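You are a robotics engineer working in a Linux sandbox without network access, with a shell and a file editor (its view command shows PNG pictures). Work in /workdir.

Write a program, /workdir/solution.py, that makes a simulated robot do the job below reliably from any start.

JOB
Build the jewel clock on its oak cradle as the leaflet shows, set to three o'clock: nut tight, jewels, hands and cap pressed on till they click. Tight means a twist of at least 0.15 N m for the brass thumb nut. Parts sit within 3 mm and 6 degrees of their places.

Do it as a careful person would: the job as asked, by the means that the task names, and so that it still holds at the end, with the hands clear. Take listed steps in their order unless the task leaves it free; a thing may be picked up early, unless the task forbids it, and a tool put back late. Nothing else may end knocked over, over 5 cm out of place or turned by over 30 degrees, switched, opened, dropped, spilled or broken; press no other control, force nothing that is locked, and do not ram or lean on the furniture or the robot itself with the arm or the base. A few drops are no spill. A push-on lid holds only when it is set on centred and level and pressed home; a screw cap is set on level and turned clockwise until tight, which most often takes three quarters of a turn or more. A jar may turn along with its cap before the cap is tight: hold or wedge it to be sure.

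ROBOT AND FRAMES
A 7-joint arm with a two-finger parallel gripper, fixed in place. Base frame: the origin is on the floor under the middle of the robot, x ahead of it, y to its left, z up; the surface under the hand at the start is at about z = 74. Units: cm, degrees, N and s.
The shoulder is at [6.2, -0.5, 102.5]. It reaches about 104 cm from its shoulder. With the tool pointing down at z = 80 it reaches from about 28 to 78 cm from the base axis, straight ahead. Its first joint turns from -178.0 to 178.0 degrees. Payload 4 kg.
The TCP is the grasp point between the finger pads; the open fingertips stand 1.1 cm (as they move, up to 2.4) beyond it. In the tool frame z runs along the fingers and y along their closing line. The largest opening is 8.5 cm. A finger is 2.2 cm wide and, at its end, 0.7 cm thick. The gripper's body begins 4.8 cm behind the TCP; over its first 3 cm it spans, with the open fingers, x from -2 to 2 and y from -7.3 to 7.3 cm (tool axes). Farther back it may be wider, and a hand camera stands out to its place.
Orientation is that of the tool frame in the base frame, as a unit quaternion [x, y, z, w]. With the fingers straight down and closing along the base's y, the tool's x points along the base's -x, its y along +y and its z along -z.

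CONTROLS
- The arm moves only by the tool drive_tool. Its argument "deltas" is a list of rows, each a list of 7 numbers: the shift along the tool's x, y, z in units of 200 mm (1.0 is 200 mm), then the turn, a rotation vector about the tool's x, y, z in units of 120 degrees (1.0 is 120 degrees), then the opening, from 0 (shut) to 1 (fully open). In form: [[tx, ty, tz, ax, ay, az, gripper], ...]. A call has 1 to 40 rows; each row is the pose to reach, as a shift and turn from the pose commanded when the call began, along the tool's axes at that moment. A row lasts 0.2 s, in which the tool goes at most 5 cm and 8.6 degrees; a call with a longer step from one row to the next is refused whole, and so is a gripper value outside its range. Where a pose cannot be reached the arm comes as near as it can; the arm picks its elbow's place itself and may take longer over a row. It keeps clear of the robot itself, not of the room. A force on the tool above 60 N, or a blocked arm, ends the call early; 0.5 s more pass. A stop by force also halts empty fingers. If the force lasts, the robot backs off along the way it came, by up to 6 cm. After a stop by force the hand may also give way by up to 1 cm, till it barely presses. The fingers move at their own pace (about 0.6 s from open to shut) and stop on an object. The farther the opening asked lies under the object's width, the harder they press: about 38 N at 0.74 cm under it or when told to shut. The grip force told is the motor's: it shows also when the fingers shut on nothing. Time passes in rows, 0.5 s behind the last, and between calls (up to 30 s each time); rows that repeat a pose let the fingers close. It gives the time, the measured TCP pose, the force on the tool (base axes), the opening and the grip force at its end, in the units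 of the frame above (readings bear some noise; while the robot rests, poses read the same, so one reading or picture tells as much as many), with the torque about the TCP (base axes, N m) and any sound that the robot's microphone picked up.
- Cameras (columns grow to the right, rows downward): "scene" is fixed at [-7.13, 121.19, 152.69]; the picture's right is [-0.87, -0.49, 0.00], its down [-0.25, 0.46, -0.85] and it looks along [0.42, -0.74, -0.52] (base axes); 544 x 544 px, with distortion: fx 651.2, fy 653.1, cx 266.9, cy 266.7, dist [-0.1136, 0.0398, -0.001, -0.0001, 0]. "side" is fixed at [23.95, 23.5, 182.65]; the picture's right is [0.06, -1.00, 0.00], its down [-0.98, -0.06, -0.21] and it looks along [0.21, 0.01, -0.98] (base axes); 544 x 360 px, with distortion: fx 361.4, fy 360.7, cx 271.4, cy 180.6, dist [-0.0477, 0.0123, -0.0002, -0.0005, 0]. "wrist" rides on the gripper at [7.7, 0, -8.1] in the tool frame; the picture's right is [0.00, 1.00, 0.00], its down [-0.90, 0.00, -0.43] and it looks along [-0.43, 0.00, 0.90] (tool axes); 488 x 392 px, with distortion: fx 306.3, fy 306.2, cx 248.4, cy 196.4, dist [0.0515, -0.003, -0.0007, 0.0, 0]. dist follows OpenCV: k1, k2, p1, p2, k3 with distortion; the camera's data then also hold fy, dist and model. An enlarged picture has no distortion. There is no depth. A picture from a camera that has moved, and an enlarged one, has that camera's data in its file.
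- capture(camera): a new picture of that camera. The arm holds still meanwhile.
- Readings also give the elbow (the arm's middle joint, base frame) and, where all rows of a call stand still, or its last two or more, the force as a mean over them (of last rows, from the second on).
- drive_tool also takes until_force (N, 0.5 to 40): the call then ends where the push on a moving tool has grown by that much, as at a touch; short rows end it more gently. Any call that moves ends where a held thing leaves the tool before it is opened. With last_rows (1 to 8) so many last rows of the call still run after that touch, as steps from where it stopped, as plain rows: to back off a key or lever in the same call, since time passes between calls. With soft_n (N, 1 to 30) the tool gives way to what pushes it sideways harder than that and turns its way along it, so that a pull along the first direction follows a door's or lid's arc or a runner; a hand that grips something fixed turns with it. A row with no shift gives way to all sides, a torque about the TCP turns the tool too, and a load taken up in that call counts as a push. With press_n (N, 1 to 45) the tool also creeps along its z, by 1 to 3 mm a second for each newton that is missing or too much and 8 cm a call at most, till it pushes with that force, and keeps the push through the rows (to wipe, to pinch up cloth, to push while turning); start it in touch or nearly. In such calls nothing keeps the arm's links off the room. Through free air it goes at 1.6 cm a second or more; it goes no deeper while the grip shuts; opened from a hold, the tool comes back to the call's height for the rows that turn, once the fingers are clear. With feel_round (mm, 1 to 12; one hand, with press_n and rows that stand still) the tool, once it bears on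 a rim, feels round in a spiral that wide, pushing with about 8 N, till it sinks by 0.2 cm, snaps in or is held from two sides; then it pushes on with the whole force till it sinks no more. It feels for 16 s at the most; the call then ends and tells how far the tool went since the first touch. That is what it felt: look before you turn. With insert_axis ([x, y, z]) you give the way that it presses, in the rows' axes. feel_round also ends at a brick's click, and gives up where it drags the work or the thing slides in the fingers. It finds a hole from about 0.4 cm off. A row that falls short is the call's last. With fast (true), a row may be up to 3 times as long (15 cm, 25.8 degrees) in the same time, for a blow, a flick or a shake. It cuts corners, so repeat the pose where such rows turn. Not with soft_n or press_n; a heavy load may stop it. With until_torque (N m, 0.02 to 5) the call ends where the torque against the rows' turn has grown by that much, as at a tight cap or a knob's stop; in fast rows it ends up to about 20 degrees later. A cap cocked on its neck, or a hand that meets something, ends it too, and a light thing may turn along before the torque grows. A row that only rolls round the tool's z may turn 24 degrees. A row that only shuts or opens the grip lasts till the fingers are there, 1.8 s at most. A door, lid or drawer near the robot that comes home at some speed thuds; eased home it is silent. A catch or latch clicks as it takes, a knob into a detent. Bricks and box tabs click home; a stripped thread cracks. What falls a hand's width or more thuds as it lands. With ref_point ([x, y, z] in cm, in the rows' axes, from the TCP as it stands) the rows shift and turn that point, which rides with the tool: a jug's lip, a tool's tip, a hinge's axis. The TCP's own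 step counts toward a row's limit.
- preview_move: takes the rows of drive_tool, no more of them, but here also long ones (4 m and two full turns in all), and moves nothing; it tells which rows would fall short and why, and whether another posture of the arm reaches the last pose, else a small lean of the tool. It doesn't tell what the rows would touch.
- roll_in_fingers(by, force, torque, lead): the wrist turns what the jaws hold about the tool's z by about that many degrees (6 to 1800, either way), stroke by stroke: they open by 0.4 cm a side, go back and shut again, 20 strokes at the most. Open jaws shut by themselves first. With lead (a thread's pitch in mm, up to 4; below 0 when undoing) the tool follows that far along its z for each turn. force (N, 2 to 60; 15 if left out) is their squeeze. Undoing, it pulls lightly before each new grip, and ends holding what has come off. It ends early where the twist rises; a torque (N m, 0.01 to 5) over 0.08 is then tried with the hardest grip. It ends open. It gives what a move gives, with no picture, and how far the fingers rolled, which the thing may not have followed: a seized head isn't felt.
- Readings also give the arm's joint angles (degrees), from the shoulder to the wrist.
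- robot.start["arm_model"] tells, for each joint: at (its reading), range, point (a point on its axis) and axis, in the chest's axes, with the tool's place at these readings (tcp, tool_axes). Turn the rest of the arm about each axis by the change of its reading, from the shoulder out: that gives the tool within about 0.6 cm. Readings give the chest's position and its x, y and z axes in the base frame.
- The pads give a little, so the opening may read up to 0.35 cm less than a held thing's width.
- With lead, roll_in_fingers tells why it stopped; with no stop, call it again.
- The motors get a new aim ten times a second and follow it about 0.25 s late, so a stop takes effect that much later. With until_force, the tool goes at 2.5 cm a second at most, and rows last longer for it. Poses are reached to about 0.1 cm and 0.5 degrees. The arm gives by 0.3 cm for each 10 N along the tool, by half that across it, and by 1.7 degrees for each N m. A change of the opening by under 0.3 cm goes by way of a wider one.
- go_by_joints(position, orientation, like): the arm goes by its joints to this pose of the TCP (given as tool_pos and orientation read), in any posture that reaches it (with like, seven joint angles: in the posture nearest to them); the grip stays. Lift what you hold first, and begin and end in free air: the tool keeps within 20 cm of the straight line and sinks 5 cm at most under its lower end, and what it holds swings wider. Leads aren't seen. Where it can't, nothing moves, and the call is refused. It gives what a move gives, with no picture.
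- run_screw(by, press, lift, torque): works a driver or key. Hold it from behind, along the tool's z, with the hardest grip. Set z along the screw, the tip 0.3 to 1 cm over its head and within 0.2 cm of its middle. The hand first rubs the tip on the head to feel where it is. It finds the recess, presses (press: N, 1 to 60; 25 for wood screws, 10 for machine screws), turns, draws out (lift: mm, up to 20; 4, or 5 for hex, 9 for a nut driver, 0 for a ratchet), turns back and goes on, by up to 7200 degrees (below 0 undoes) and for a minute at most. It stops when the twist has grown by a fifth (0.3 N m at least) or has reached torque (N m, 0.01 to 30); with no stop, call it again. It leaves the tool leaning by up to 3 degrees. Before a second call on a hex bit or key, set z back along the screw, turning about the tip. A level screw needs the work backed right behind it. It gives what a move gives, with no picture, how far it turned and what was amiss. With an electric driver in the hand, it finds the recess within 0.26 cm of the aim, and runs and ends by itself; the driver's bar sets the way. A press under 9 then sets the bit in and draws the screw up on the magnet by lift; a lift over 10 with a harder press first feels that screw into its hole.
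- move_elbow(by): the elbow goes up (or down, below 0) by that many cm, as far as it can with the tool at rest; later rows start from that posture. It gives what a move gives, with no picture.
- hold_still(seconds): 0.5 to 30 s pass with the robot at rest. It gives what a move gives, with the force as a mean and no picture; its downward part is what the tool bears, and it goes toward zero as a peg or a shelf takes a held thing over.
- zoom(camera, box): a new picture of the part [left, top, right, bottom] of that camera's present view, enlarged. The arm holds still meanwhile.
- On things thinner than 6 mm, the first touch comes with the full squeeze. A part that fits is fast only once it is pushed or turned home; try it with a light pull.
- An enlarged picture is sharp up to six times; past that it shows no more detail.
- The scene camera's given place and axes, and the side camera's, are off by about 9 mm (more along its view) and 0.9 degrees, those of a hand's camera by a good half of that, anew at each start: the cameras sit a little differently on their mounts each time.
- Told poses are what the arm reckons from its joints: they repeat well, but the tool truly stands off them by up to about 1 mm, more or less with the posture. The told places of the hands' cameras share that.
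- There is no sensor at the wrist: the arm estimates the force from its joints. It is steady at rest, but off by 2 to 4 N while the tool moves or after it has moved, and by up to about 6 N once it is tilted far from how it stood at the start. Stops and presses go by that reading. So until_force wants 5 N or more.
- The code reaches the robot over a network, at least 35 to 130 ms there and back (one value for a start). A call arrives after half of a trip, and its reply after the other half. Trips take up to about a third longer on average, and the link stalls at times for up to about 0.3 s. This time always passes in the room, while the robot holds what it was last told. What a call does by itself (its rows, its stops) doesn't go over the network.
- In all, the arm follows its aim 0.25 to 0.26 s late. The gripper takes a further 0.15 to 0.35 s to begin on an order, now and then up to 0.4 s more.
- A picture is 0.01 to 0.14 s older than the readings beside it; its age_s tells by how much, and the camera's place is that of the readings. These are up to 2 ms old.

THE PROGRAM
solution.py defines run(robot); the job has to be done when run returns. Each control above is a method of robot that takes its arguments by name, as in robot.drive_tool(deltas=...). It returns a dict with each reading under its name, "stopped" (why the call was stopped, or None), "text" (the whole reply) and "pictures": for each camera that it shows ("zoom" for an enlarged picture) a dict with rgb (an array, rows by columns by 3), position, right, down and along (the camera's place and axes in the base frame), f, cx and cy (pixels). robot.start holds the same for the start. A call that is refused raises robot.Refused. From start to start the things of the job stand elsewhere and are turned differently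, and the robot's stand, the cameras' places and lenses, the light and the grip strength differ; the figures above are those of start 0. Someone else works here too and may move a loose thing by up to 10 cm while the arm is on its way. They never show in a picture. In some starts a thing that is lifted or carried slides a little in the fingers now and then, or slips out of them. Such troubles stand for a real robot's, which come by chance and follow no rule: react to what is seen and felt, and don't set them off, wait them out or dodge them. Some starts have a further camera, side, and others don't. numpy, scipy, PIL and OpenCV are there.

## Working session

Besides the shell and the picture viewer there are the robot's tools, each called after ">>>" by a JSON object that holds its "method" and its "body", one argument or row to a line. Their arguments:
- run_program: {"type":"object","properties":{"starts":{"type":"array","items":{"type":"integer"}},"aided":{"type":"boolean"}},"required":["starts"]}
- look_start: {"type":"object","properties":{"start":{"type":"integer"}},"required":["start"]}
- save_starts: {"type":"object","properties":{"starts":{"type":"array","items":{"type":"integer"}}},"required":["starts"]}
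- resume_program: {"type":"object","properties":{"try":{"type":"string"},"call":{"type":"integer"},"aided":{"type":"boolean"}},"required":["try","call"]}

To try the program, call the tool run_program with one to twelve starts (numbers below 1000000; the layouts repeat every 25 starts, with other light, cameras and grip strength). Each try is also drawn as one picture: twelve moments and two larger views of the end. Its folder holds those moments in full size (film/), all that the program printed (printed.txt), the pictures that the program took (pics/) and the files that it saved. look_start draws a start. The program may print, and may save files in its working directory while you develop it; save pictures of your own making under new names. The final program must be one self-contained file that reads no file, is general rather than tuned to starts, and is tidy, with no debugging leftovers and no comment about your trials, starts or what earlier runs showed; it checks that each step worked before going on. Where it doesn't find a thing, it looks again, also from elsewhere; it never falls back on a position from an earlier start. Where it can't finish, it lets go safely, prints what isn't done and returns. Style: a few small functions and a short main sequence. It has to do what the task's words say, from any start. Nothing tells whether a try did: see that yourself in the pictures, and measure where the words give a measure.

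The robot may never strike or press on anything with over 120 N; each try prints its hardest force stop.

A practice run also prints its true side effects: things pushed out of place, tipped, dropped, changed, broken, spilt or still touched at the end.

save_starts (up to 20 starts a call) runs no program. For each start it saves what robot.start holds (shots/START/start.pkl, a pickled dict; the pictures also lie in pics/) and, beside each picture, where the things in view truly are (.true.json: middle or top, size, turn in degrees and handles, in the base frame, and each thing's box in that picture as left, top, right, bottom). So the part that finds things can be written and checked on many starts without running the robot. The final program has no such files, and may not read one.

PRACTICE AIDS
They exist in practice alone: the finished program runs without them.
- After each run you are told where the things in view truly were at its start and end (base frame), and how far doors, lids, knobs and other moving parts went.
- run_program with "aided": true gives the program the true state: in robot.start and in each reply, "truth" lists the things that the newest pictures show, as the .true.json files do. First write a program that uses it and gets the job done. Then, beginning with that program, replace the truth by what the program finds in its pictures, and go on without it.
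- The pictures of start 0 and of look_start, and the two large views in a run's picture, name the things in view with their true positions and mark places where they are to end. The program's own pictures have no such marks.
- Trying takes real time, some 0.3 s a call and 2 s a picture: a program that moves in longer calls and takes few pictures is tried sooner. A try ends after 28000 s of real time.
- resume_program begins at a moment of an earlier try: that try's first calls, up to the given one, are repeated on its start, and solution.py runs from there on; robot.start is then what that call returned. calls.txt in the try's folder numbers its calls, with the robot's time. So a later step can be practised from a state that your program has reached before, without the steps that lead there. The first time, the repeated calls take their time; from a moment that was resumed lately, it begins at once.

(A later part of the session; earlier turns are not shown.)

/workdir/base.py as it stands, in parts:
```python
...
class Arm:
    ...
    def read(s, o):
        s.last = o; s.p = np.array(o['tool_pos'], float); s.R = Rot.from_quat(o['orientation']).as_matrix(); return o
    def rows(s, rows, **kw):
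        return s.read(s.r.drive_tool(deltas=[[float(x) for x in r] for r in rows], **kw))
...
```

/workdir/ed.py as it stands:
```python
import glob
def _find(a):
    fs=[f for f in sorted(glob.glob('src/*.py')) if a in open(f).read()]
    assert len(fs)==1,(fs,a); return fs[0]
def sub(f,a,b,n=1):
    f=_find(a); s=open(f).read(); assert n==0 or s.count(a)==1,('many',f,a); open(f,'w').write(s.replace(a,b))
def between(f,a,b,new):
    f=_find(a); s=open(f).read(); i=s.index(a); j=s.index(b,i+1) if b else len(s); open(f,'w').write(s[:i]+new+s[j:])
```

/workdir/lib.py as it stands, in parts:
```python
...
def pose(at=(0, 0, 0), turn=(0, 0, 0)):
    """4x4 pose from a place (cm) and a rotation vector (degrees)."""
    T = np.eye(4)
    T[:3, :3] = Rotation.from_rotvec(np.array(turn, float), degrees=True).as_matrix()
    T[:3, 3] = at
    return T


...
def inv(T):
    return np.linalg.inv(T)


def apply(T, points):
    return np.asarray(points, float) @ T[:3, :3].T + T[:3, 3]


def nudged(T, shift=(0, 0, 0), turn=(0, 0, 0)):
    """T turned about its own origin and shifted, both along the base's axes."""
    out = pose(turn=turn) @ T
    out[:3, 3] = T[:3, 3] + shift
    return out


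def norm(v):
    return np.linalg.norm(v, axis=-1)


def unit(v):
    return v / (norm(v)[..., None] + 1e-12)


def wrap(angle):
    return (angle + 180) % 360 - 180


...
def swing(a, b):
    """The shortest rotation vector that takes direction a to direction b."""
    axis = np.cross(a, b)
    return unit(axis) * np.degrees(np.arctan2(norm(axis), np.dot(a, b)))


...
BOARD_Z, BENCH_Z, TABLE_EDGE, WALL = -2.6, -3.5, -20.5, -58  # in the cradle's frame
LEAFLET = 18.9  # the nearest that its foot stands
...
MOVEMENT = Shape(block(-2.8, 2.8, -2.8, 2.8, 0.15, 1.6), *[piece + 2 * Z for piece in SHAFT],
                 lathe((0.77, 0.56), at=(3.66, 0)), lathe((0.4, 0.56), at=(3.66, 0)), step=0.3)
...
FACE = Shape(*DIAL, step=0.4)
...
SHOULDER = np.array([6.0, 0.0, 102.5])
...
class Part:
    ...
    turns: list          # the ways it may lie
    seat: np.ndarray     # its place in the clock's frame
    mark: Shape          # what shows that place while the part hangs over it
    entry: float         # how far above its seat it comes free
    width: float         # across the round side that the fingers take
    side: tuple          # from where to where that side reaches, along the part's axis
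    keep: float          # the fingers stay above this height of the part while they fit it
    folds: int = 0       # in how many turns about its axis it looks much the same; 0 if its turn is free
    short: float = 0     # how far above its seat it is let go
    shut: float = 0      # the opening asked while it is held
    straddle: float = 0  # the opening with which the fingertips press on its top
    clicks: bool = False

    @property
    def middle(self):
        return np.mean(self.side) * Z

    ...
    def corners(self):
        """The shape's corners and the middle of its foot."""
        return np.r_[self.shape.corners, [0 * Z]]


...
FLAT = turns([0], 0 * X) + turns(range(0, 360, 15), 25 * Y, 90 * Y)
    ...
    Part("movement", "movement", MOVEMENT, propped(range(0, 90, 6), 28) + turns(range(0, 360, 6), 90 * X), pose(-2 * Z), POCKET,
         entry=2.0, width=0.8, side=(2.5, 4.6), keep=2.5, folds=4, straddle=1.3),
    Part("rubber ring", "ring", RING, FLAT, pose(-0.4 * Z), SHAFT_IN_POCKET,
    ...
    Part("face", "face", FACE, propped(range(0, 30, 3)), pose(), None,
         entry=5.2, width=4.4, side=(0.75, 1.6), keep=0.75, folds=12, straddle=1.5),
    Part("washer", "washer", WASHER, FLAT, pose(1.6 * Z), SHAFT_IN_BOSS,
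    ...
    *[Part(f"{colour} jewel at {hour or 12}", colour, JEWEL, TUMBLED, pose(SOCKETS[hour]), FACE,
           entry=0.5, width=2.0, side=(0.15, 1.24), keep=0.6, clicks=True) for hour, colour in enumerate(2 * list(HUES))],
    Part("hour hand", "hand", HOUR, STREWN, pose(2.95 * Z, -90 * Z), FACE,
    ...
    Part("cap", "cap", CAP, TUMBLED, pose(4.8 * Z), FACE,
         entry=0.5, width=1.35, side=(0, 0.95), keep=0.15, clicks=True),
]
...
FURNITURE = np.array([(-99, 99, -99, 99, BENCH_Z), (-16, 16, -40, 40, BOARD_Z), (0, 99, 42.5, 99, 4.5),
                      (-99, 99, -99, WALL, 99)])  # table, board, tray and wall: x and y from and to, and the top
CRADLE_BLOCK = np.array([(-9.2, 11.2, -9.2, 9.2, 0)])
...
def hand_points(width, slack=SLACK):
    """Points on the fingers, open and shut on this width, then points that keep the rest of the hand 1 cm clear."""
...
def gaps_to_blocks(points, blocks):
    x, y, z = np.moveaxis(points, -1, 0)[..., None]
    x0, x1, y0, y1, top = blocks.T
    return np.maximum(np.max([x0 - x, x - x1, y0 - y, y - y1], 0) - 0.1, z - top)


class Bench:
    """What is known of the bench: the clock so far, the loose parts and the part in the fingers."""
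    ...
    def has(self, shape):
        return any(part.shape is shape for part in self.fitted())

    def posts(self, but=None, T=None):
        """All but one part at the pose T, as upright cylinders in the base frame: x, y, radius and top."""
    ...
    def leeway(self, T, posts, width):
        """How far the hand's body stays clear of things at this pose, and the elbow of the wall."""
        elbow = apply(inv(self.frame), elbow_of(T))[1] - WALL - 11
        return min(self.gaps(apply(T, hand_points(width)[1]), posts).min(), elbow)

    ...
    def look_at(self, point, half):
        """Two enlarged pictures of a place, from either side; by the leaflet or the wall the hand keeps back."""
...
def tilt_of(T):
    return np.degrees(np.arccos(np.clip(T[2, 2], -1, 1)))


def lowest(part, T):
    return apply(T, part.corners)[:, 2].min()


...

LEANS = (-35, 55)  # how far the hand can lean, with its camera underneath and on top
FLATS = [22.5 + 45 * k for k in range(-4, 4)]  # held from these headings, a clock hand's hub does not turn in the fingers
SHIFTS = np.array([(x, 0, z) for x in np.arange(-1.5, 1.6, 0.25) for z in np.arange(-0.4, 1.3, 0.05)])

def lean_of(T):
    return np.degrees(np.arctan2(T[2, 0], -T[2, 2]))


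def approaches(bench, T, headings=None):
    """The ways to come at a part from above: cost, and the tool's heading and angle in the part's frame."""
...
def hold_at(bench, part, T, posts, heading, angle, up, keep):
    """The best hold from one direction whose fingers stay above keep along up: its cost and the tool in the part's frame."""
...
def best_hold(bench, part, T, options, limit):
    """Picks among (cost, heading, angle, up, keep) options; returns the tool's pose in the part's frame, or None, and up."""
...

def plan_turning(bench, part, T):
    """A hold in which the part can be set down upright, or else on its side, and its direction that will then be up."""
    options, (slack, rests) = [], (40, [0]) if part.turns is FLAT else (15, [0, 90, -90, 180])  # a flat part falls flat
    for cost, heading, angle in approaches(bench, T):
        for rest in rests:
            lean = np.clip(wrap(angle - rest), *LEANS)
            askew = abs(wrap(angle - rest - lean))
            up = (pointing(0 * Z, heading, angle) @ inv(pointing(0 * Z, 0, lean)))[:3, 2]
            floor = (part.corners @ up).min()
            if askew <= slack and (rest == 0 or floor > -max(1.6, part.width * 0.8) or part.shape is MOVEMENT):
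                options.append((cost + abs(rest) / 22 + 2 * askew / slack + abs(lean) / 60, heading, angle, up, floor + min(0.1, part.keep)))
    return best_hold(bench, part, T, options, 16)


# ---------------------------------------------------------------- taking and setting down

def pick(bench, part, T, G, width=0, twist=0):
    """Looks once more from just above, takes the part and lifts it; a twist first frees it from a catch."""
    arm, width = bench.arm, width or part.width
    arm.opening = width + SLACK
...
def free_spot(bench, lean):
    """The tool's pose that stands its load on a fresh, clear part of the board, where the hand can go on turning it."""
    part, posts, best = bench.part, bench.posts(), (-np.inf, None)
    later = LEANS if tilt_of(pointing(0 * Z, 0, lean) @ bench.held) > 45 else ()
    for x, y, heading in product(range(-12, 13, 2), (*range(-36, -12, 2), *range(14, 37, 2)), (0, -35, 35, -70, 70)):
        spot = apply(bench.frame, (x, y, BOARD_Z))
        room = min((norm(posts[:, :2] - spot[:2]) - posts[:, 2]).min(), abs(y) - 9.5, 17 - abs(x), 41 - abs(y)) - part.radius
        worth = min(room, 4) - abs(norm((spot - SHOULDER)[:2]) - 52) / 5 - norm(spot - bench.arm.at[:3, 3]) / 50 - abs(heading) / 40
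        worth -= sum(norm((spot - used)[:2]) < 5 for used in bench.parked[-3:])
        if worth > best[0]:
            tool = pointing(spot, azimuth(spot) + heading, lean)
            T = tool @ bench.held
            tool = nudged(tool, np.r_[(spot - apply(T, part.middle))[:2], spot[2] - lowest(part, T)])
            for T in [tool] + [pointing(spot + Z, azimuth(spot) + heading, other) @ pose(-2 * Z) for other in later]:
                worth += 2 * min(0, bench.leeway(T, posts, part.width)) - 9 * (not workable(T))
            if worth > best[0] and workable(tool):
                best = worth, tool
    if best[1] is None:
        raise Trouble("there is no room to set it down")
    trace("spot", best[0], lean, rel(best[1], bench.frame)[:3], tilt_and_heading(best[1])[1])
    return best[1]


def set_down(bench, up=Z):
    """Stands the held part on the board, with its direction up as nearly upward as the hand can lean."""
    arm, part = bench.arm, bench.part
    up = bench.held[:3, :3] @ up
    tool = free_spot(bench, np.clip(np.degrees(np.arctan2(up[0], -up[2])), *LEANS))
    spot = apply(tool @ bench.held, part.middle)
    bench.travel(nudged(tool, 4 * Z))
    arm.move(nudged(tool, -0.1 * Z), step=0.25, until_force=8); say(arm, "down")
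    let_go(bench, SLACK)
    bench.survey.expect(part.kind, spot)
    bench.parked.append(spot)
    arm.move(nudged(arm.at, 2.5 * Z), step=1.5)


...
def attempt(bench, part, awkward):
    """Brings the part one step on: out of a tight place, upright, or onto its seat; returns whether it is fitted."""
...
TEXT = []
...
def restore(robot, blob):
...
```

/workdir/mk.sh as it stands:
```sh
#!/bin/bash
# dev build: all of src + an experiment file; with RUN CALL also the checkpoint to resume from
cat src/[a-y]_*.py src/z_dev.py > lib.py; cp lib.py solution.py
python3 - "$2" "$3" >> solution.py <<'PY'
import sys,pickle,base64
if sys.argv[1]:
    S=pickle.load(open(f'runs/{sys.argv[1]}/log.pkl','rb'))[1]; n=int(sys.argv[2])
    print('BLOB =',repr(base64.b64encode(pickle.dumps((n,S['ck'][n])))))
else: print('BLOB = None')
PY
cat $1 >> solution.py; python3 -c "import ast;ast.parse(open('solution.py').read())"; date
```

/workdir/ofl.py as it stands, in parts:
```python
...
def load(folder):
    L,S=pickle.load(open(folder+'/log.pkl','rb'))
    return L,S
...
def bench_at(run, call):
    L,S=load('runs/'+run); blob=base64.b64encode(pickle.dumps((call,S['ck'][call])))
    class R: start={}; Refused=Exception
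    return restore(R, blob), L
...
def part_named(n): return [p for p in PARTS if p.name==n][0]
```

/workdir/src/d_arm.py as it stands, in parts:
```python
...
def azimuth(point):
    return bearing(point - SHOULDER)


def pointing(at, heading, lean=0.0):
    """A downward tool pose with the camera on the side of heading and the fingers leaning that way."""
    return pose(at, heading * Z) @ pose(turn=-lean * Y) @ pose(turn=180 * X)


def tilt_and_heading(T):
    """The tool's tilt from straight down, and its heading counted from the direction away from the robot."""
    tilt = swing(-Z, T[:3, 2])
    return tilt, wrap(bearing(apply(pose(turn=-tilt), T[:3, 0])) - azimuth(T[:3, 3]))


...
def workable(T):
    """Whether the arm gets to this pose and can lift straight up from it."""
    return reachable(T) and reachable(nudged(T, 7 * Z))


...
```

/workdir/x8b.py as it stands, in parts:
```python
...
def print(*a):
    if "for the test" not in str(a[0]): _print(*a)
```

```bash
cd /workdir; cat > t24.py <<'E'
from ofl import *
import lib, sys
runs=['033_start25','031_start26','028_start27','031_start28','031_start29','031_start30','031_start31','031_start32','033_start33','028_start34','031_start35','033_start36','031_start37']
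rng=np.random.default_rng(int(sys.argv[1])); N=int(sys.argv[2])
W={}
def pick(bench,part,T,G,width=0,twist=0):
    bench.arm.at=T@G; bench.part=part; bench.held=inv(G); bench.leaflet=LEAFLET
def laid(part,T,floor):
    rest=round(tilt_of(T)/90)*90
    if part.turns is FLAT and tilt_of(T)<45: rest=0
    c=apply(T,part.middle)
    T=nudged(T,turn=swing(T[:3,2],unit(T[:3,2]*((1,1,0) if rest==90 else Z))))
    if part.kind=='hand' and rest==90:   # the blade comes down
        x=unit(np.cross(T[:3,2],Z)); x=x if x@T[:3,0]>0 else -x
        T=nudged(T,turn=swing(T[:3,0],x))
    T=nudged(T,c-apply(T,part.middle))
    return nudged(T,(floor-lowest(part,T))*Z)
def set_down(bench,up=Z):
    up=bench.held[:3,:3]@up
    tool=free_spot(bench,np.clip(np.degrees(np.arctan2(up[0],-up[2])),*LEANS))
    T=laid(bench.part,tool@bench.held,bench.frame[2,3]+BOARD_Z)
    bench.parked.append(apply(T,bench.part.middle))
    W['T']=nudged(T,np.r_[rng.normal(0,0.5,2),0],rng.normal(0,10)*Z); bench.part=None; bench.arm.at=tool
lib.pick=pick; lib.set_down=set_down; lib.mount=lambda b:None; lib.secure=lambda b,p:None
def find(b,p):
    b.look_at(apply(W['T'],p.middle),min(p.radius+2.2,12.5)); return W['T']
lib.find=find; Bench.picture_from=lambda *a:None
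cache_={}
for r in runs:
    L,S=load('runs/'+r); cache_[r]=S['ck']
class R: start={}; Refused=Exception
bad=0; steps=[]
for k in range(N):
    r=runs[k%13]; ck=cache_[r]
    opts=[c for c in ck if ck[c]['name'].startswith('next')]
    w=np.array([0.4 if 'jewel' in ck[c]['name'] else 1.5 if 'hand' in ck[c]['name'] else 1 for c in opts]); c=int(rng.choice(opts,p=w/w.sum()))
    b=restore(R,base64.b64encode(pickle.dumps((c,ck[c])))); p=b.todo[0]
    if p.shape is FACE: continue
    for _ in range(100):
        x,y=rng.uniform(-18,21),rng.uniform(-50,40)
        if rng.random()<0.3: x,y=rng.uniform(-12,13),rng.uniform(-13,13)
        spot=apply(b.frame,(x,y,0)); rad=np.hypot(x,y)
        floor=BOARD_Z if abs(x)<16 and abs(y)<40 else BENCH_Z
        if -9.2<x<11.2 and abs(y)<9.2: floor=0.6 if b.has(FACE) and rad<9 else 0
        tilt=rng.choice([0,90,180]) if p.turns is not FLAT and p.shape is not MOVEMENT else rng.choice([0,0,90])
        T=pose(spot,rng.uniform(0,360)*Z)@pose(turn=tilt*X)
        T=nudged(T,(b.frame[2,3]+floor-lowest(p,T))*Z)
        po=b.posts(); po=po[po[:,3]>b.frame[2,3]+floor+0.05]
        pts=apply(T,p.shape.points)
        if (norm(pts[:,None,:2]-po[:,:2])-po[:,2]).min()>0 and gaps_to_blocks(apply(inv(b.frame),pts),np.r_[FURNITURE,CRADLE_BLOCK]).min()>-0.05 and norm((spot-SHOULDER)[:2])<84: break
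    W['T']=T; TEXT.clear(); t=time.time(); res='LOOP'
    try:
        for n in range(6):
            if attempt(b,p,False): res='ok'; break
    except Trouble as e: res=str(e)
    steps.append((tilt,n))
    if res!='ok' or n>tilt/90+1:
        bad+=res!='ok'; print(k,r,c,p.name,'at',round(x,1),round(y,1),'d',round(norm((spot-SHOULDER)[:2])),'tilt',tilt,'floor',floor,res,n,round(time.time()-t,1),flush=True)
        if res=='LOOP': print('   '+'\n   '.join(TEXT[:9]))
print('bad',bad,'of',len(steps),{t:np.bincount([n for a,n in steps if a==t]).tolist() for t in (0,90,180)})
E
(python3 t24.py 1 130 > v/o1.txt 2>&1 &) ; timeout 550 python3 t24.py 2 130 > v/o2.txt 2>&1; sleep 15; cat v/o1.txt v/o2.txt
```

```text
1 031_start26 543 minute hand at 12.7 -22.7 d 72 tilt 180 floor -2.6 LOOP 5 22.5
   [543] hold none
   [543] hold 0.95 8.49 [np.float64(325.1286744064365), -175] 5.0 -25.51
   [543] spot -0.09 5.0 [ 0.2  21.77  0.04] -69.72
   [543] hold none
   [543] hold 0.56 8.54 [np.float64(200.8596161204394), -180] 0.0 54.05
   [543] spot 0.39 0.0 [-6.   18.   -0.04] -35.0
   [543] hold none
   [543] hold 0.56 8.21 [np.float64(179.78314122737987), -180] 0.0 -4.3
   [543] spot 0.15 0.0 [-0.   28.   -0.04] -70.0
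7 031_start32 577 minute hand at 7.2 -7.5 d 68 tilt 90 floor 0 ok 3 6.9
11 033_start36 749 cap at 12.2 21.2 d 68 tilt 180 floor -2.6 LOOP 5 9.7
   [749] hold none
   [749] hold 0.0 8.23 [np.float64(90.41359125101343), -180] 0.0 6.62
   [749] spot 2.78 0.0 [-4.   20.   -0.02] -35.0
   [749] hold none
   [749] hold 2.18 6.01 [np.float64(398.84031436027084), 150] -30.0 4.77
   [749] spot 2.94 55.0 [-7.16 26.41 -0.21] 36.28
   [749] hold none
   [749] hold 0.0 4.32 [np.float64(38.84031436027082), 90] -0.0 33.59
   [749] spot 2.88 0.0 [-10.    36.     0.15] -35.0
19 031_start31 684 cap at 13.1 10.4 d 73 tilt 90 floor -2.6 LOOP 5 5.6
   [684] hold none
   [684] hold 0.0 4.46 [np.float64(90.0), -85] 5.0 35.27
   [684] spot 2.36 5.0 [  1.83 -19.93   0.14] -35.12
   [684] hold none
   [684] hold 0.0 4.27 [np.float64(450.0), -90] 0.0 -26.43
   [684] spot 2.88 0.0 [  4.   -26.     0.15] -35.0
   [684] hold none
   [684] hold 0.0 4.31 [np.float64(450.0), -90] 0.0 -33.44
   [684] spot 2.9 0.0 [  4.   -32.     0.15] -35.0
47 033_start33 608 minute hand at 10.6 -13.3 d 65 tilt 90 floor -2.6 LOOP 5 12.4
   [608] hold none
   [608] hold 1.52 4.83 [np.float64(450.0), -75] 15.0 52.78
   [608] spot 2.71 15.0 [ -4.76 -20.94   0.14] -35.83
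   [608] hold none
   [608] hold 1.52 4.71 [np.float64(450.0), -75] 15.0 -33.64
   [608] spot 2.77 15.0 [ -6.62 -26.86   0.14] -35.82
   [608] hold none
   [608] hold 1.52 4.66 [np.float64(450.0), -75] 15.0 -25.75
   [608] spot 1.89 15.0 [ -4.76 -20.94   0.14] -35.83
53 031_start26 512 hour hand at 0.9 20.9 d 59 tilt 180 floor -2.6 LOOP 5 43.0
   [512] hold none
   [512] hold 0.66 8.31 [np.float64(330.2571006400875), -180] 0.0 -19.25
   [512] spot 2.48 0.0 [-5.76 17.93 -0.04] -34.84
   [512] hold none
   [512] hold 0.56 8.4 [np.float64(337.9081796944322), -180] 0.0 -33.1
   [512] spot 2.32 0.0 [ -8.   -20.    -0.04] -35.0
   [512] hold none
   [512] hold 0.56 8.51 [np.float64(335.6260659391408), -180] 0.0 -49.79
   [512] spot 2.02 0.0 [ -8.   -20.    -0.04] -35.0
57 031_start30 656 cap at -17.9 -30.9 d 48 tilt 180 floor -3.5 LOOP 5 11.7
   [656] hold none
   [656] hold 2.18 6.16 [np.float64(191.99697426126409), 150] -30.0 26.84
   [656] spot 3.01 55.0 [-13.08 -26.35  -0.2 ] -36.28
   [656] hold none
   [656] hold 0.0 4.28 [np.float64(191.99697426126409), 90] -0.0 -28.27
   [656] spot 2.99 -0.0 [-10.   -22.     0.15] -35.0
   [656] hold none
   [656] hold 0.0 4.28 [np.float64(191.99697426126409), 90] -0.0 -27.96
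   [656] spot 2.76 -0.0 [-10.   -16.     0.15] -35.0
60 033_start33 608 minute hand at 14.6 34.0 d 78 tilt 90 floor -2.6 LOOP 5 11.7
   [608] hold none
   [608] hold 1.52 4.74 [np.float64(90.0), -75] 15.0 -37.52
   [608] spot 1.85 15.0 [ -4.76 -20.94   0.14] -35.83
   [608] hold none
   [608] hold 1.52 4.76 [np.float64(450.0), -75] 15.0 -41.51
   [608] spot 2.77 15.0 [ -6.62 -26.86   0.14] -35.82
   [608] hold none
   [608] hold 1.52 4.68 [np.float64(450.0), -75] 15.0 -28.98
   [608] spot 1.89 15.0 [ -4.76 -20.94   0.14] -35.83
63 033_start36 665 hour hand at 14.0 -28.7 d 80 tilt 180 floor -2.6 LOOP 5 37.5
   [665] hold none
   [665] hold 1.24 8.81 [np.float64(381.315413158041), -160] 20.0 14.95
   [665] spot 1.98 20.0 [-4.06 18.03  0.18] -35.05
   [665] hold none
   [665] hold 0.56 8.23 [np.float64(341.8829207247088), -180] -0.0 -7.93
   [665] spot 1.93 0.0 [-4.   18.   -0.04] -35.0
   [665] hold none
   [665] hold 0.66 8.33 [np.float64(332.52651026090797), -180] 0.0 -22.58
   [665] spot 1.56 0.0 [-1.86 23.79 -0.04] -69.75
66 031_start26 567 cap at 9.0 6.3 d 64 tilt 90 floor 0 LOOP 5 5.6
   [567] hold none
   [567] hold 0.39 4.78 [np.float64(450.0), -75] 15.0 43.42
   [567] spot 2.73 15.0 [-6.04 18.01  0.16] -35.03
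   [567] hold none
   [567] hold 0.0 4.5 [np.float64(450.0), -90] 0.0 -61.57
   [567] spot 2.41 0.0 [ -6.   -16.     0.15] 35.0
   [567] hold none
   [567] hold 0.0 4.34 [np.float64(450.0), -90] 0.0 37.59
   [567] spot 2.87 0.0 [-10.   -24.     0.15] 35.0
70 031_start30 586 minute hand at -5.7 38.6 d 72 tilt 180 floor -2.6 LOOP 5 31.4
   [586] hold none
   [586] hold 1.05 8.44 [np.float64(46.895354014704196), -175] 5.0 18.97
   [586] spot -0.05 5.0 [ -7.62 -20.41   0.06] -34.66
   [586] hold none
   [586] hold 0.56 8.26 [np.float64(380.7360622026719), -180] 0.0 12.35
   [586] spot 0.08 -0.0 [ -8.   -20.    -0.04] -35.0
   [586] hold none
   [586] hold 0.66 8.2 [np.float64(326.84528235784387), -180] 0.0 -2.73
   [586] spot -0.92 0.0 [ -7.83 -20.18  -0.04] -34.85
71 031_start31 684 cap at 19.2 10.1 d 78 tilt 180 floor -3.5 LOOP 5 10.4
   [684] hold none
   [684] hold 2.18 6.87 [np.float64(241.18430160791596), 150] -30.0 133.85
   [684] spot 2.31 55.0 [  0.21 -19.19  -0.2 ] -36.3
   [684] hold none
   [684] hold 0.0 4.32 [np.float64(241.18430160791596), 90] -0.0 -34.43
   [684] spot 2.85 0.0 [  4.  -26.    0.2] -35.0
   [684] hold none
   [684] hold 0.0 4.42 [np.float64(241.18430160791596), 90] -0.0 -48.55
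   [684] spot 2.88 0.0 [  4.  -32.    0.2] -35.0
83 031_start30 537 hour hand at -12.9 -16.5 d 48 tilt 90 floor -2.6 ok 5 10.0
89 033_start36 709 minute hand at 10.7 3.0 d 67 tilt 90 floor 0 ok 3 12.6
99 033_start33 556 hour hand at 0.1 36.0 d 67 tilt 180 floor -2.6 LOOP 5 38.8
   [556] hold none
   [556] hold 0.86 8.63 [np.float64(228.67123641023454), -180] 0.0 68.51
   [556] spot 2.15 0.0 [-6.74 18.13 -0.04] -35.47
   [556] hold none
   [556] hold 0.56 8.21 [np.float64(178.36767903924647), -180] 0.0 3.7
   [556] spot 2.32 0.0 [ -4.   -20.    -0.04] -35.0
   [556] hold none
   [556] hold 0.56 8.37 [np.float64(156.4840893186872), -180] 0.0 -27.75
   [556] spot 2.96 0.0 [ -6.   -26.    -0.04] -35.0
102 033_start36 749 cap at -10.2 3.6 d 46 tilt 180 floor -2.6 LOOP 5 18.6
   [749] hold none
   [749] hold 0.1 8.25 [np.float64(418.2771921791417), -180] 0.0 9.74
   [749] spot 2.76 0.0 [-4.22 18.12 -0.02] -35.16
   [749] hold none
   [749] hold 2.18 6.02 [np.float64(387.15887734287793), 150] -30.0 -7.19
   [749] spot 2.88 55.0 [-7.16 26.41 -0.2 ] 36.28
   [749] hold none
   [749] hold 0.0 4.35 [np.float64(27.158877342877922), 90] -0.0 38.46
   [749] spot 2.89 0.0 [-10.    36.     0.15] -35.0
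107 031_start28 591 cap at -12.4 -0.6 d 48 tilt 180 floor -2.6 LOOP 5 21.8
   [591] hold none
   [591] hold 0.0 8.18 [np.float64(409.17030701089936), -180] 0.0 0.02
   [591] spot 2.56 -0.0 [ -2.   -22.    -0.02] -35.0
   [591] hold none
   [591] hold 2.18 6.0 [np.float64(388.1533239891261), 150] -30.0 -3.23
   [591] spot 2.91 55.0 [ -3.53 -26.76  -0.2 ] -36.29
   [591] hold none
   [591] hold 0.0 4.38 [np.float64(28.153323989126093), 90] -0.0 -43.29
   [591] spot 2.89 0.0 [ -2.   -34.     0.15] -35.0
112 033_start33 608 minute hand at 4.2 31.8 d 68 tilt 180 floor -2.6 LOOP 5 27.7
5 031_start30 537 hour hand at -6.4 -49.1 d 67 tilt 180 floor -3.5 LOOP 5 19.4
   [537] hold none
   [537] hold 0.56 8.33 [np.float64(189.69883162180673), -180] 0.0 21.92
   [537] spot 2.25 -0.0 [ -8.   -20.    -0.04] -35.0
   [537] hold none
   [537] hold 0.56 8.3 [np.float64(164.11332170872862), -180] 0.0 -17.95
   [537] spot 1.78 0.0 [ -8.   -20.    -0.04] -35.0
   [537] hold none
   [537] hold 0.56 8.4 [np.float64(163.42278508432238), -180] 0.0 -32.07
   [537] spot 0.78 0.0 [ -8.   -20.    -0.04] -35.0
18 031_start30 537 hour hand at -7.7 -48.9 d 66 tilt 90 floor -3.5 LOOP 5 6.8
   [537] hold none
   [537] hold 2.09 4.54 [np.float64(450.0), -90] 0.0 67.89
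   [537] spot 2.24 0.0 [ -8.68 -19.27   0.26] -35.62
   [537] hold none
   [537] hold 1.37 4.79 [np.float64(450.0), -75] 15.0 -45.93
   [537] spot 1.77 15.0 [ -8.88 -19.05   0.14] -35.82
   [537] hold none
   [537] hold 1.37 4.81 [np.float64(450.0), -75] 15.0 -49.4
   [537] spot 0.77 15.0 [ -8.88 -19.05   0.14] -35.82
20 031_start32 555 hour hand at -17.1 -21.0 d 48 tilt 90 floor -3.5 ok 5 7.0
24 033_start36 709 minute hand at 7.7 -29.9 d 75 tilt 180 floor -2.6 LOOP 5 20.3
   [709] hold none
   [709] hold 1.05 8.53 [np.float64(312.3515802749788), -170] 10.0 -11.8
   [709] spot 0.42 10.0 [ -6.09 -22.34   0.1 ] -69.68
   [709] hold none
   [709] hold 0.56 8.41 [np.float64(204.06338548572376), -180] 0.0 33.68
   [709] spot 0.49 0.0 [-0.   22.   -0.04] -70.0
   [709] hold none
   [709] hold 0.65 8.26 [np.float64(152.6804739813588), -180] 0.0 -11.6
   [709] spot 0.97 -0.0 [-0.   28.   -0.04] -70.0
34 033_start33 608 minute hand at -11.4 17.7 d 48 tilt 180 floor -2.6 LOOP 5 30.2
   [608] hold none
   [608] hold 0.56 8.4 [np.float64(388.6389707012888), -180] 0.0 32.16
   [608] spot 2.22 0.0 [ -6.   -26.    -0.04] -35.0
   [608] hold none
   [608] hold 0.56 8.22 [np.float64(357.02757937998507), -180] 0.0 -5.63
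   [608] spot 2.76 0.0 [ -4.   -20.    -0.04] -35.0
   [608] hold none
   [608] hold 0.66 8.27 [np.float64(329.90057386415975), -180] 0.0 -13.22
   [608] spot 1.95 -0.0 [ -5.87 -26.21  -0.04] -34.84
38 031_start37 535 minute hand at -12.1 -30.9 d 55 tilt 180 floor -2.6 LOOP 5 45.6
   [535] hold none
   [535] hold 0.56 8.28 [np.float64(334.7725042105026), -180] 0.0 -15.43
   [535] spot -0.31 0.0 [ -8.   -20.    -0.04] 70.0
   [535] hold none
   [535] hold 0.56 8.3 [np.float64(381.2545739467727), -180] 0.0 17.73
   [535] spot -0.55 0.0 [ -8.   -26.    -0.04] -70.0
   [535] hold none
   [535] hold 0.66 8.33 [np.float64(329.08334245850017), -180] 0.0 -22.34
   [535] spot -1.19 -0.0 [ -7.85 -19.8   -0.04] 69.75
69 031_start29 463 hour hand at 4.1 -30.0 d 63 tilt 180 floor -2.6 LOOP 5 31.3
   [463] hold none
   [463] hold 0.56 8.21 [np.float64(195.16283038643758), -180] 0.0 4.76
   [463] spot 2.66 0.0 [ -8.   -30.    -0.04] -35.0
   [463] hold none
   [463] hold 0.56 8.32 [np.float64(164.7123149928007), -180] 0.0 -20.43
   [463] spot 2.22 0.0 [ -8.   -20.    -0.04] -35.0
   [463] hold none
   [463] hold 0.56 8.19 [np.float64(155.70803529178525), -180] 0.0 -1.58
   [463] spot 1.7 0.0 [ -8.   -30.    -0.04] -35.0
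71 031_start31 623 hour hand at -9.6 39.2 d 79 tilt 90 floor -2.6 LOOP 5 13.9
   [623] hold none
   [623] hold 1.37 4.64 [np.float64(90.0), -75] 15.0 -22.15
   [623] spot 1.69 15.0 [  2.86 -23.37   0.14] -35.83
   [623] hold none
   [623] hold 1.37 4.74 [np.float64(450.0), -75] 15.0 -38.55
   [623] spot 2.87 15.0 [  2.94 -29.25   0.14] -35.83
   [623] hold none
   [623] hold 1.37 4.55 [np.float64(450.0), -75] 15.0 -8.6
   [623] spot 1.99 15.0 [ -3.19 -19.48   0.14] -35.92
78 033_start25 627 hour hand at -6.3 25.2 d 62 tilt 90 floor -2.6 LOOP 5 14.2
   [627] hold none
   [627] hold 1.37 4.82 [np.float64(90.0), -75] 15.0 50.69
   [627] spot 1.99 15.0 [  1.14 -31.02   0.14] -35.84
   [627] hold none
   [627] hold 1.37 4.7 [np.float64(450.0), -75] 15.0 -33.12
   [627] spot 2.42 15.0 [ -0.96 -25.12   0.14] -35.89
   [627] hold none
   [627] hold 1.37 4.52 [np.float64(450.0), -75] 15.0 -4.16
   [627] spot 2.31 15.0 [ -1.06 -19.24   0.14] -35.9
86 033_start33 35 movement at 15.6 -47.6 d 81 tilt 90 floor -3.5 the fingers cannot get at it 0 3.1
92 031_start26 512 hour hand at 10.4 -12.6 d 67 tilt 180 floor -2.6 LOOP 5 28.8
   [512] hold none
   [512] hold 0.56 8.56 [np.float64(181.05514010785646), -180] 0.0 56.84
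   [512] spot 2.67 0.0 [ -8.   -20.    -0.04] -35.0
   [512] hold none
   [512] hold 0.56 8.32 [np.float64(160.72334965102428), -180] 0.0 -21.29
   [512] spot 2.02 0.0 [ -8.   -20.    -0.04] -35.0
   [512] hold none
   [512] hold 0.56 8.42 [np.float64(155.47195962657037), -180] 0.0 -35.86
   [512] spot 1.87 0.0 [-6.   18.   -0.04] -35.0
94 031_start28 537 hour hand at -6.1 -22.6 d 47 tilt 180 floor -2.6 LOOP 5 32.6
   [537] hold none
   [537] hold 0.66 8.27 [np.float64(205.91182632357388), -180] 0.0 12.91
   [537] spot 2.91 0.0 [ -2.2  -25.85  -0.04] -35.16
   [537] hold none
   [537] hold 0.56 8.19 [np.float64(157.6628096546733), -180] 0.0 1.4
   [537] spot 2.61 0.0 [ -4.   -32.    -0.04] -35.0
   [537] hold none
   [537] hold 0.56 8.31 [np.float64(159.5636872831055), -180] 0.0 -19.93
   [537] spot 1.88 -0.0 [ -2.   -26.    -0.04] -35.0
105 031_start26 567 cap at 10.1 31.5 d 72 tilt 180 floor -2.6 LOOP 5 8.1
   [567] hold none
   [567] hold 2.18 6.64 [np.float64(284.9109898325266), 150] -30.0 -98.69
   [567] spot 2.71 55.0 [-7.89 18.55 -0.2 ] -36.28
   [567] hold none
   [567] hold 0.0 4.32 [np.float64(-75.08901016747345), 90] -0.0 -34.59
   [567] spot 2.43 -0.0 [ -6.   -16.     0.15] 35.0
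   [567] hold none
   [567] hold 0.0 4.25 [np.float64(-75.08901016747345), 90] -0.0 24.24
   [567] spot 2.9 -0.0 [-10.   -24.     0.15] 35.0
108 031_start29 485 minute hand at 11.0 -20.4 d 67 tilt 90 floor -2.6 ok 4 7.3
```

```bash
cd /workdir; cat > t25.py <<'E'
from ofl import *
b,L=bench_at('033_start33',608)
b.survey.maps={k:m*0 for k,m in b.survey.maps.items()}
spot=apply(b.frame,(-4,-26,BOARD_Z)); az=azimuth(spot); print(norm((spot-SHOULDER)[:2]))
def show(name,T,rests):
    p=part_named(name); T=nudged(T,(spot[2]-lowest(p,T))*Z); posts=b.posts(p,T); rows=[]
    for cost,h,a in approaches(b,T):
        for rest in rests:
            lean=np.clip(wrap(a-rest),*LEANS); askew=abs(wrap(a-rest-lean))
            up=(pointing(0*Z,h,a)@inv(pointing(0*Z,0,lean)))[:3,2]; floor=(p.corners@up).min()
            if askew<=40 and (rest==0 or floor>-1.6):
                c,G=hold_at(b,p,T,posts,h,a,up,floor+min(0.1,p.keep))
                if c<8: rows.append((round(c,2),round(askew),rest,'h',round(h)%360,'a',a,'lean',round(lean_of(T@G)),'->',round(lean),'head',round(tilt_and_heading(T@G)[1]),'lee',round(b.leeway(T@G,posts,p.width),1),workable(T@G)))
    print(name,'tilt',round(tilt_of(T)))
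    for ask in sorted({r[1] for r in rows}): print('  ',*sorted(r for r in rows if r[1]==ask)[0])
for name in ('red jewel at 12','cap','minute hand'):
    for d in (180,0):
        show(name,pose(spot,(az-35+d+90)*Z)@pose(turn=90*X),[0])
for name in ('cap','hour hand','minute hand'):
    for d in (180,0):
        show(name,pose(spot,(az-35+d)*Z)@pose(turn=180*X),[90,-90])
E
python3 t25.py
```

```text
53.96249514623024
red jewel at 12 tilt 90
   1.89 0 0 h 90 a -35 lean 55 -> -35 head -37 lee 0.8 True
   1.62 5 0 h 90 a -40 lean 50 -> -35 head -37 lee 1.2 True
   1.01 10 0 h 270 a 65 lean -25 -> 55 head 144 lee 2.6 True
   0.55 15 0 h 270 a 70 lean -20 -> 55 head 144 lee 2.8 True
   0.5 20 0 h 270 a 75 lean -15 -> 55 head 144 lee 3.1 True
   0.12 25 0 h 270 a 80 lean -10 -> 55 head 144 lee 3.5 True
   0.1 30 0 h 270 a 85 lean -5 -> 55 head 144 lee 3.8 True
   0.03 35 0 h 90 a -70 lean 20 -> -35 head -36 lee 2.9 True
   0.0 40 0 h 90 a -75 lean 15 -> -35 head -36 lee 3.2 True
red jewel at 12 tilt 90
   2.44 0 0 h 270 a 55 lean -35 -> 55 head -34 lee 2.0 False
   1.83 5 0 h 270 a 60 lean -30 -> 55 head -34 lee 2.3 True
   1.01 10 0 h 270 a 65 lean -25 -> 55 head -34 lee 2.6 True
   0.55 15 0 h 270 a 70 lean -20 -> 55 head -34 lee 2.8 True
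   0.5 20 0 h 270 a 75 lean -15 -> 55 head -34 lee 3.1 True
   0.12 25 0 h 270 a 80 lean -10 -> 55 head -34 lee 3.5 True
   0.1 30 0 h 270 a 85 lean -5 -> 55 head -34 lee 3.8 True
   0.03 35 0 h 90 a -70 lean 20 -> -35 head 146 lee 2.9 True
   0.0 40 0 h 90 a -75 lean 15 -> -35 head 146 lee 3.2 True
cap tilt 90
   6.9 0 0 h 270 a 55 lean -35 -> 55 head 143 lee 2.0 True
   6.09 5 0 h 90 a -40 lean 50 -> -35 head -37 lee 1.3 True
   4.72 10 0 h 270 a 65 lean -25 -> 55 head 144 lee 2.5 True
   2.9 15 0 h 270 a 70 lean -20 -> 55 head 144 lee 2.8 True
   1.4 20 0 h 270 a 75 lean -15 -> 55 head 144 lee 3.0 True
   0.95 25 0 h 270 a 80 lean -10 -> 55 head 144 lee 3.3 True
   0.66 30 0 h 270 a 85 lean -5 -> 55 head 144 lee 3.6 True
   0.41 35 0 h 270 a 90 lean 0 -> 55 head 144 lee 3.8 True
   0.41 40 0 h 270 a 95 lean 5 -> 55 head 145 lee 3.6 True
cap tilt 90
   6.9 0 0 h 270 a 55 lean -35 -> 55 head -34 lee 2.0 False
   6.16 5 0 h 270 a 60 lean -30 -> 55 head -34 lee 2.4 True
   4.72 10 0 h 270 a 65 lean -25 -> 55 head -34 lee 2.5 True
   2.9 15 0 h 270 a 70 lean -20 -> 55 head -34 lee 2.8 True
   1.4 20 0 h 270 a 75 lean -15 -> 55 head -34 lee 3.0 True
   0.95 25 0 h 270 a 80 lean -10 -> 55 head -34 lee 3.3 True
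   0.66 30 0 h 270 a 85 lean -5 -> 55 head -34 lee 3.6 True
   0.41 35 0 h 270 a 90 lean 0 -> 55 head -34 lee 3.8 True
   0.41 40 0 h 270 a 95 lean 5 -> 55 head -35 lee 3.6 True
minute hand tilt 90
   5.56 0 0 h 90 a -35 lean 55 -> -35 head -37 lee 0.7 True
   4.51 5 0 h 90 a -40 lean 50 -> -35 head -37 lee 1.1 True
   3.68 10 0 h 90 a -45 lean 45 -> -35 head -36 lee 1.4 True
   2.46 15 0 h 270 a 70 lean -20 -> 55 head 144 lee 2.8 True
   1.52 20 0 h 270 a 75 lean -15 -> 55 head 144 lee 3.0 True
   1.91 25 0 h 270 a 80 lean -10 -> 55 head 144 lee 3.4 True
   2.09 30 0 h 270 a 85 lean -5 -> 55 head 144 lee 3.6 True
   2.09 35 0 h 270 a 90 lean 0 -> 55 head 144 lee 3.9 True
   1.52 40 0 h 90 a -75 lean 15 -> -35 head -36 lee 3.0 True
minute hand tilt 90
   6.2 0 0 h 270 a 55 lean -35 -> 55 head -34 lee 2.1 False
   5.89 5 0 h 270 a 60 lean -30 -> 55 head -34 lee 2.4 True
   5.07 10 0 h 270 a 65 lean -25 -> 55 head -34 lee 2.5 True
   2.46 15 0 h 270 a 70 lean -20 -> 55 head -34 lee 2.8 True
   1.52 20 0 h 270 a 75 lean -15 -> 55 head -34 lee 3.0 True
   1.91 25 0 h 270 a 80 lean -10 -> 55 head -34 lee 3.4 True
   2.09 30 0 h 270 a 85 lean -5 -> 55 head -34 lee 3.6 True
   2.09 35 0 h 270 a 90 lean 0 -> 55 head -34 lee 3.9 True
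   1.52 40 0 h 90 a -75 lean 15 -> -35 head 146 lee 3.0 True
cap tilt 180
   3.06 0 90 h 2 a 145 lean -35 -> 55 head -36 lee 2.1 False
   2.18 5 90 h 2 a 150 lean -30 -> 55 head -36 lee 2.5 True
   1.75 10 90 h 2 a 155 lean -25 -> 55 head -36 lee 2.6 True
   1.32 15 90 h 2 a 160 lean -20 -> 55 head -36 lee 2.8 True
   0.96 20 90 h 2 a 165 lean -15 -> 55 head -36 lee 3.1 True
   0.52 25 90 h 2 a 170 lean -10 -> 55 head -36 lee 3.2 True
   0.42 30 90 h 2 a 175 lean -5 -> 55 head -36 lee 3.4 True
   0.3 35 90 h 2 a -180 lean 0 -> 55 head -36 lee 3.6 True
   0.3 40 90 h 2 a -175 lean 5 -> 55 head -36 lee 3.4 True
cap tilt 180
   3.06 0 90 h 2 a 145 lean -35 -> 55 head 142 lee 2.1 True
   2.18 5 90 h 2 a 150 lean -30 -> 55 head 142 lee 2.5 True
   1.75 10 90 h 2 a 155 lean -25 -> 55 head 142 lee 2.6 True
   1.32 15 90 h 2 a 160 lean -20 -> 55 head 143 lee 2.8 True
   0.96 20 90 h 2 a 165 lean -15 -> 55 head 143 lee 3.1 True
   0.52 25 90 h 2 a 170 lean -10 -> 55 head 143 lee 3.2 True
   0.42 30 90 h 2 a 175 lean -5 -> 55 head 143 lee 3.4 True
   0.3 35 90 h 2 a -180 lean 0 -> 55 head 143 lee 3.6 True
   0.3 40 90 h 2 a -175 lean 5 -> 55 head 143 lee 3.4 True
hour hand tilt 180
   6.2 0 -90 h 2 a -125 lean 55 -> -35 head -38 lee 0.9 True
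   5.5 5 90 h 167 a 150 lean -30 -> 55 head 158 lee 2.4 True
   3.91 10 90 h 167 a 155 lean -25 -> 55 head 158 lee 2.5 True
   3.37 15 90 h 167 a 160 lean -20 -> 55 head 158 lee 2.8 True
   2.01 20 90 h 167 a 165 lean -15 -> 55 head 158 lee 3.1 True
   1.61 25 90 h 167 a 170 lean -10 -> 55 head 158 lee 3.3 True
   1.22 30 90 h 167 a 175 lean -5 -> 55 head 158 lee 3.4 True
   0.76 35 90 h 167 a -180 lean 0 -> 55 head 158 lee 3.6 True
   0.95 40 90 h 167 a -175 lean 5 -> 55 head 158 lee 3.4 True
hour hand tilt 180
   6.2 0 -90 h 107 a -125 lean 55 -> -35 head 40 lee 0.9 True
   5.5 5 90 h 167 a 150 lean -30 -> 55 head -21 lee 2.4 True
   3.91 10 90 h 167 a 155 lean -25 -> 55 head -21 lee 2.5 True
   3.37 15 90 h 167 a 160 lean -20 -> 55 head -21 lee 2.8 True
   2.01 20 90 h 167 a 165 lean -15 -> 55 head -21 lee 3.1 True
   1.61 25 90 h 167 a 170 lean -10 -> 55 head -21 lee 3.3 True
   1.22 30 90 h 167 a 175 lean -5 -> 55 head -21 lee 3.4 True
   0.76 35 90 h 167 a -180 lean 0 -> 55 head -21 lee 3.6 True
   0.95 40 90 h 167 a -175 lean 5 -> 55 head -21 lee 3.4 True
minute hand tilt 180
   6.2 0 -90 h 2 a -125 lean 55 -> -35 head -38 lee 0.9 True
   5.5 5 90 h 167 a 150 lean -30 -> 55 head 158 lee 2.4 True
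   3.91 10 90 h 167 a 155 lean -25 -> 55 head 158 lee 2.5 True
   3.37 15 90 h 167 a 160 lean -20 -> 55 head 158 lee 2.8 True
   2.01 20 90 h 167 a 165 lean -15 -> 55 head 158 lee 3.1 True
   1.61 25 90 h 167 a 170 lean -10 -> 55 head 158 lee 3.3 True
   1.22 30 90 h 167 a 175 lean -5 -> 55 head 158 lee 3.4 True
   0.76 35 90 h 167 a -180 lean 0 -> 55 head 158 lee 3.6 True
   0.95 40 90 h 167 a -175 lean 5 -> 55 head 158 lee 3.4 True
minute hand tilt 180
   6.2 0 -90 h 257 a -125 lean 55 -> -35 head -114 lee 0.9 True
   5.5 5 90 h 167 a 150 lean -30 -> 55 head -21 lee 2.4 True
   3.91 10 90 h 167 a 155 lean -25 -> 55 head -21 lee 2.5 True
   3.37 15 90 h 167 a 160 lean -20 -> 55 head -21 lee 2.8 True
   2.01 20 90 h 167 a 165 lean -15 -> 55 head -21 lee 3.1 True
   1.61 25 90 h 167 a 170 lean -10 -> 55 head -21 lee 3.3 True
   1.22 30 90 h 167 a 175 lean -5 -> 55 head -21 lee 3.4 True
   0.76 35 90 h 167 a -180 lean 0 -> 55 head -21 lee 3.6 True
   0.95 40 90 h 167 a -175 lean 5 -> 55 head -21 lee 3.4 True
```

```bash
cd /workdir; python3 - <<'E'
from ed import *
between('','def plan_turning','# ---------------------------------------------------------------- taking','''def plan_turning(bench, part, T):
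    """A hold in which the part can be set down as near to upright as may be, and its direction that will then be up."""
    options = []
    for cost, heading, angle in approaches(bench, T):
        def up_at(lean):
            return (pointing(0 * Z, heading, angle) @ inv(pointing(0 * Z, 0, lean)))[:3, 2]

        for rest, slack in [(0, part.slack)] + [(90, 15), (-90, 15), (180, 15)] * (part.turns is not FLAT):
            lean = np.clip(wrap(angle - rest), *LEANS)
            askew, floor = abs(wrap(angle - rest - lean)), (part.corners @ up_at(lean)).min()
            if askew <= slack and (rest == 0 or floor > -max(1.6, part.width * 0.8) or part.shape is MOVEMENT):
                extra = abs(rest) / 12 + 2 * askew / slack + abs(lean) / 60
                options.append((cost + extra, heading, angle, up_at(lean), floor + min(0.1, part.keep)))
        if part.kind == "hand" and 145 <= angle <= 155 and up_at(STEEPEST)[0] > 0.9:  # raised past upright, the blade tips it over
            options.append((cost + angle / 30, heading, angle, up_at(STEEPEST), -9))
    return best_hold(bench, part, T, options, 24)


''')
sub('','''LEANS = (-35, 55)  # how far the hand can lean, with its camera underneath and on top
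''','''LEANS = (-35, 55)  # how far the hand can lean, with its camera underneath and on top
STEEPEST = 78  # how far it can lean a little way above the board
''')
sub('','''    tool = free_spot(bench, np.clip(np.degrees(np.arctan2(up[0], -up[2])), *LEANS))''','''    tool = free_spot(bench, np.clip(np.degrees(np.arctan2(up[0], -up[2])), LEANS[0], STEEPEST if part.kind == "hand" else LEANS[1]))''')
sub('','''            T = tool @ bench.held
            tool = nudged(tool, np.r_[(spot - apply(T, part.middle))[:2], spot[2] - lowest(part, T)])
''','''            tool = nudged(tool, np.r_[(spot - apply(tool @ bench.held, part.middle))[:2], spot[2] - apply(tool, points)[:, 2].min()])
''')
sub('','''    later = LEANS if tilt_of(pointing(0 * Z, 0, lean) @ bench.held) > 45 else ()
''','''    later = LEANS if tilt_of(pointing(0 * Z, 0, lean) @ bench.held) > 45 and lean <= LEANS[1] + 1 else ()
    points = np.r_[apply(bench.held, part.corners), *hand_points(part.width)]
''')
sub('','''    short: float = 0     #''','''    slack: float = 40    # how far askew it may be let go and still fall upright
    short: float = 0     #''')
sub('','keep=2.5, folds=4, straddle=1.3','keep=2.5, folds=4, slack=15, straddle=1.3')
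sub('','keep=0.75, folds=12, straddle=1.5','keep=0.75, folds=12, slack=15, straddle=1.5')
sub('','side=(0.15, 1.24), keep=0.6, clicks=True','side=(0.15, 1.24), keep=0.6, slack=20, clicks=True')
sub('','side=(0, 0.95), keep=0.15, clicks=True','side=(0, 0.95), keep=0.15, slack=25, clicks=True')
s=open('t24.py').read()
s=s.replace("tool=free_spot(bench,np.clip(np.degrees(np.arctan2(up[0],-up[2])),*LEANS))","tool=free_spot(bench,np.clip(np.degrees(np.arctan2(up[0],-up[2])),LEANS[0], STEEPEST if bench.part.kind == 'hand' else LEANS[1]))")
s=s.replace("    c=apply(T,part.middle)\n","    if part.kind=='hand' and T[2,0]>0.6: rest=0 if tilt_of(T)<80 else 180 if tilt_of(T)>104 else 90\n    c=apply(T,part.middle)\n")
s=s.replace("unit(T[:3,2]*((1,1,0) if rest==90 else Z))","unit(T[:3,2]*(1,1,0)) if rest==90 else Z if rest==0 else -Z")
s=s.replace("TEXT[:9]","TEXT[:6]")
open('t24.py','w').write(s)
E
./mk.sh x0.py; (timeout 560 python3 t24.py 1 130 > v/o1.txt 2>&1 &) ; timeout 560 python3 t24.py 2 130 > v/o2.txt 2>&1; sleep 10; cat v/o1.txt v/o2.txt
```

```text
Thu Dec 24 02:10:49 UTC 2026
bad 0 of 120 {0: [51], 90: [0, 36, 11], 180: [0, 5, 17]}
bad 0 of 121 {0: [47], 90: [0, 29, 19], 180: [0, 5, 20, 1]}
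```

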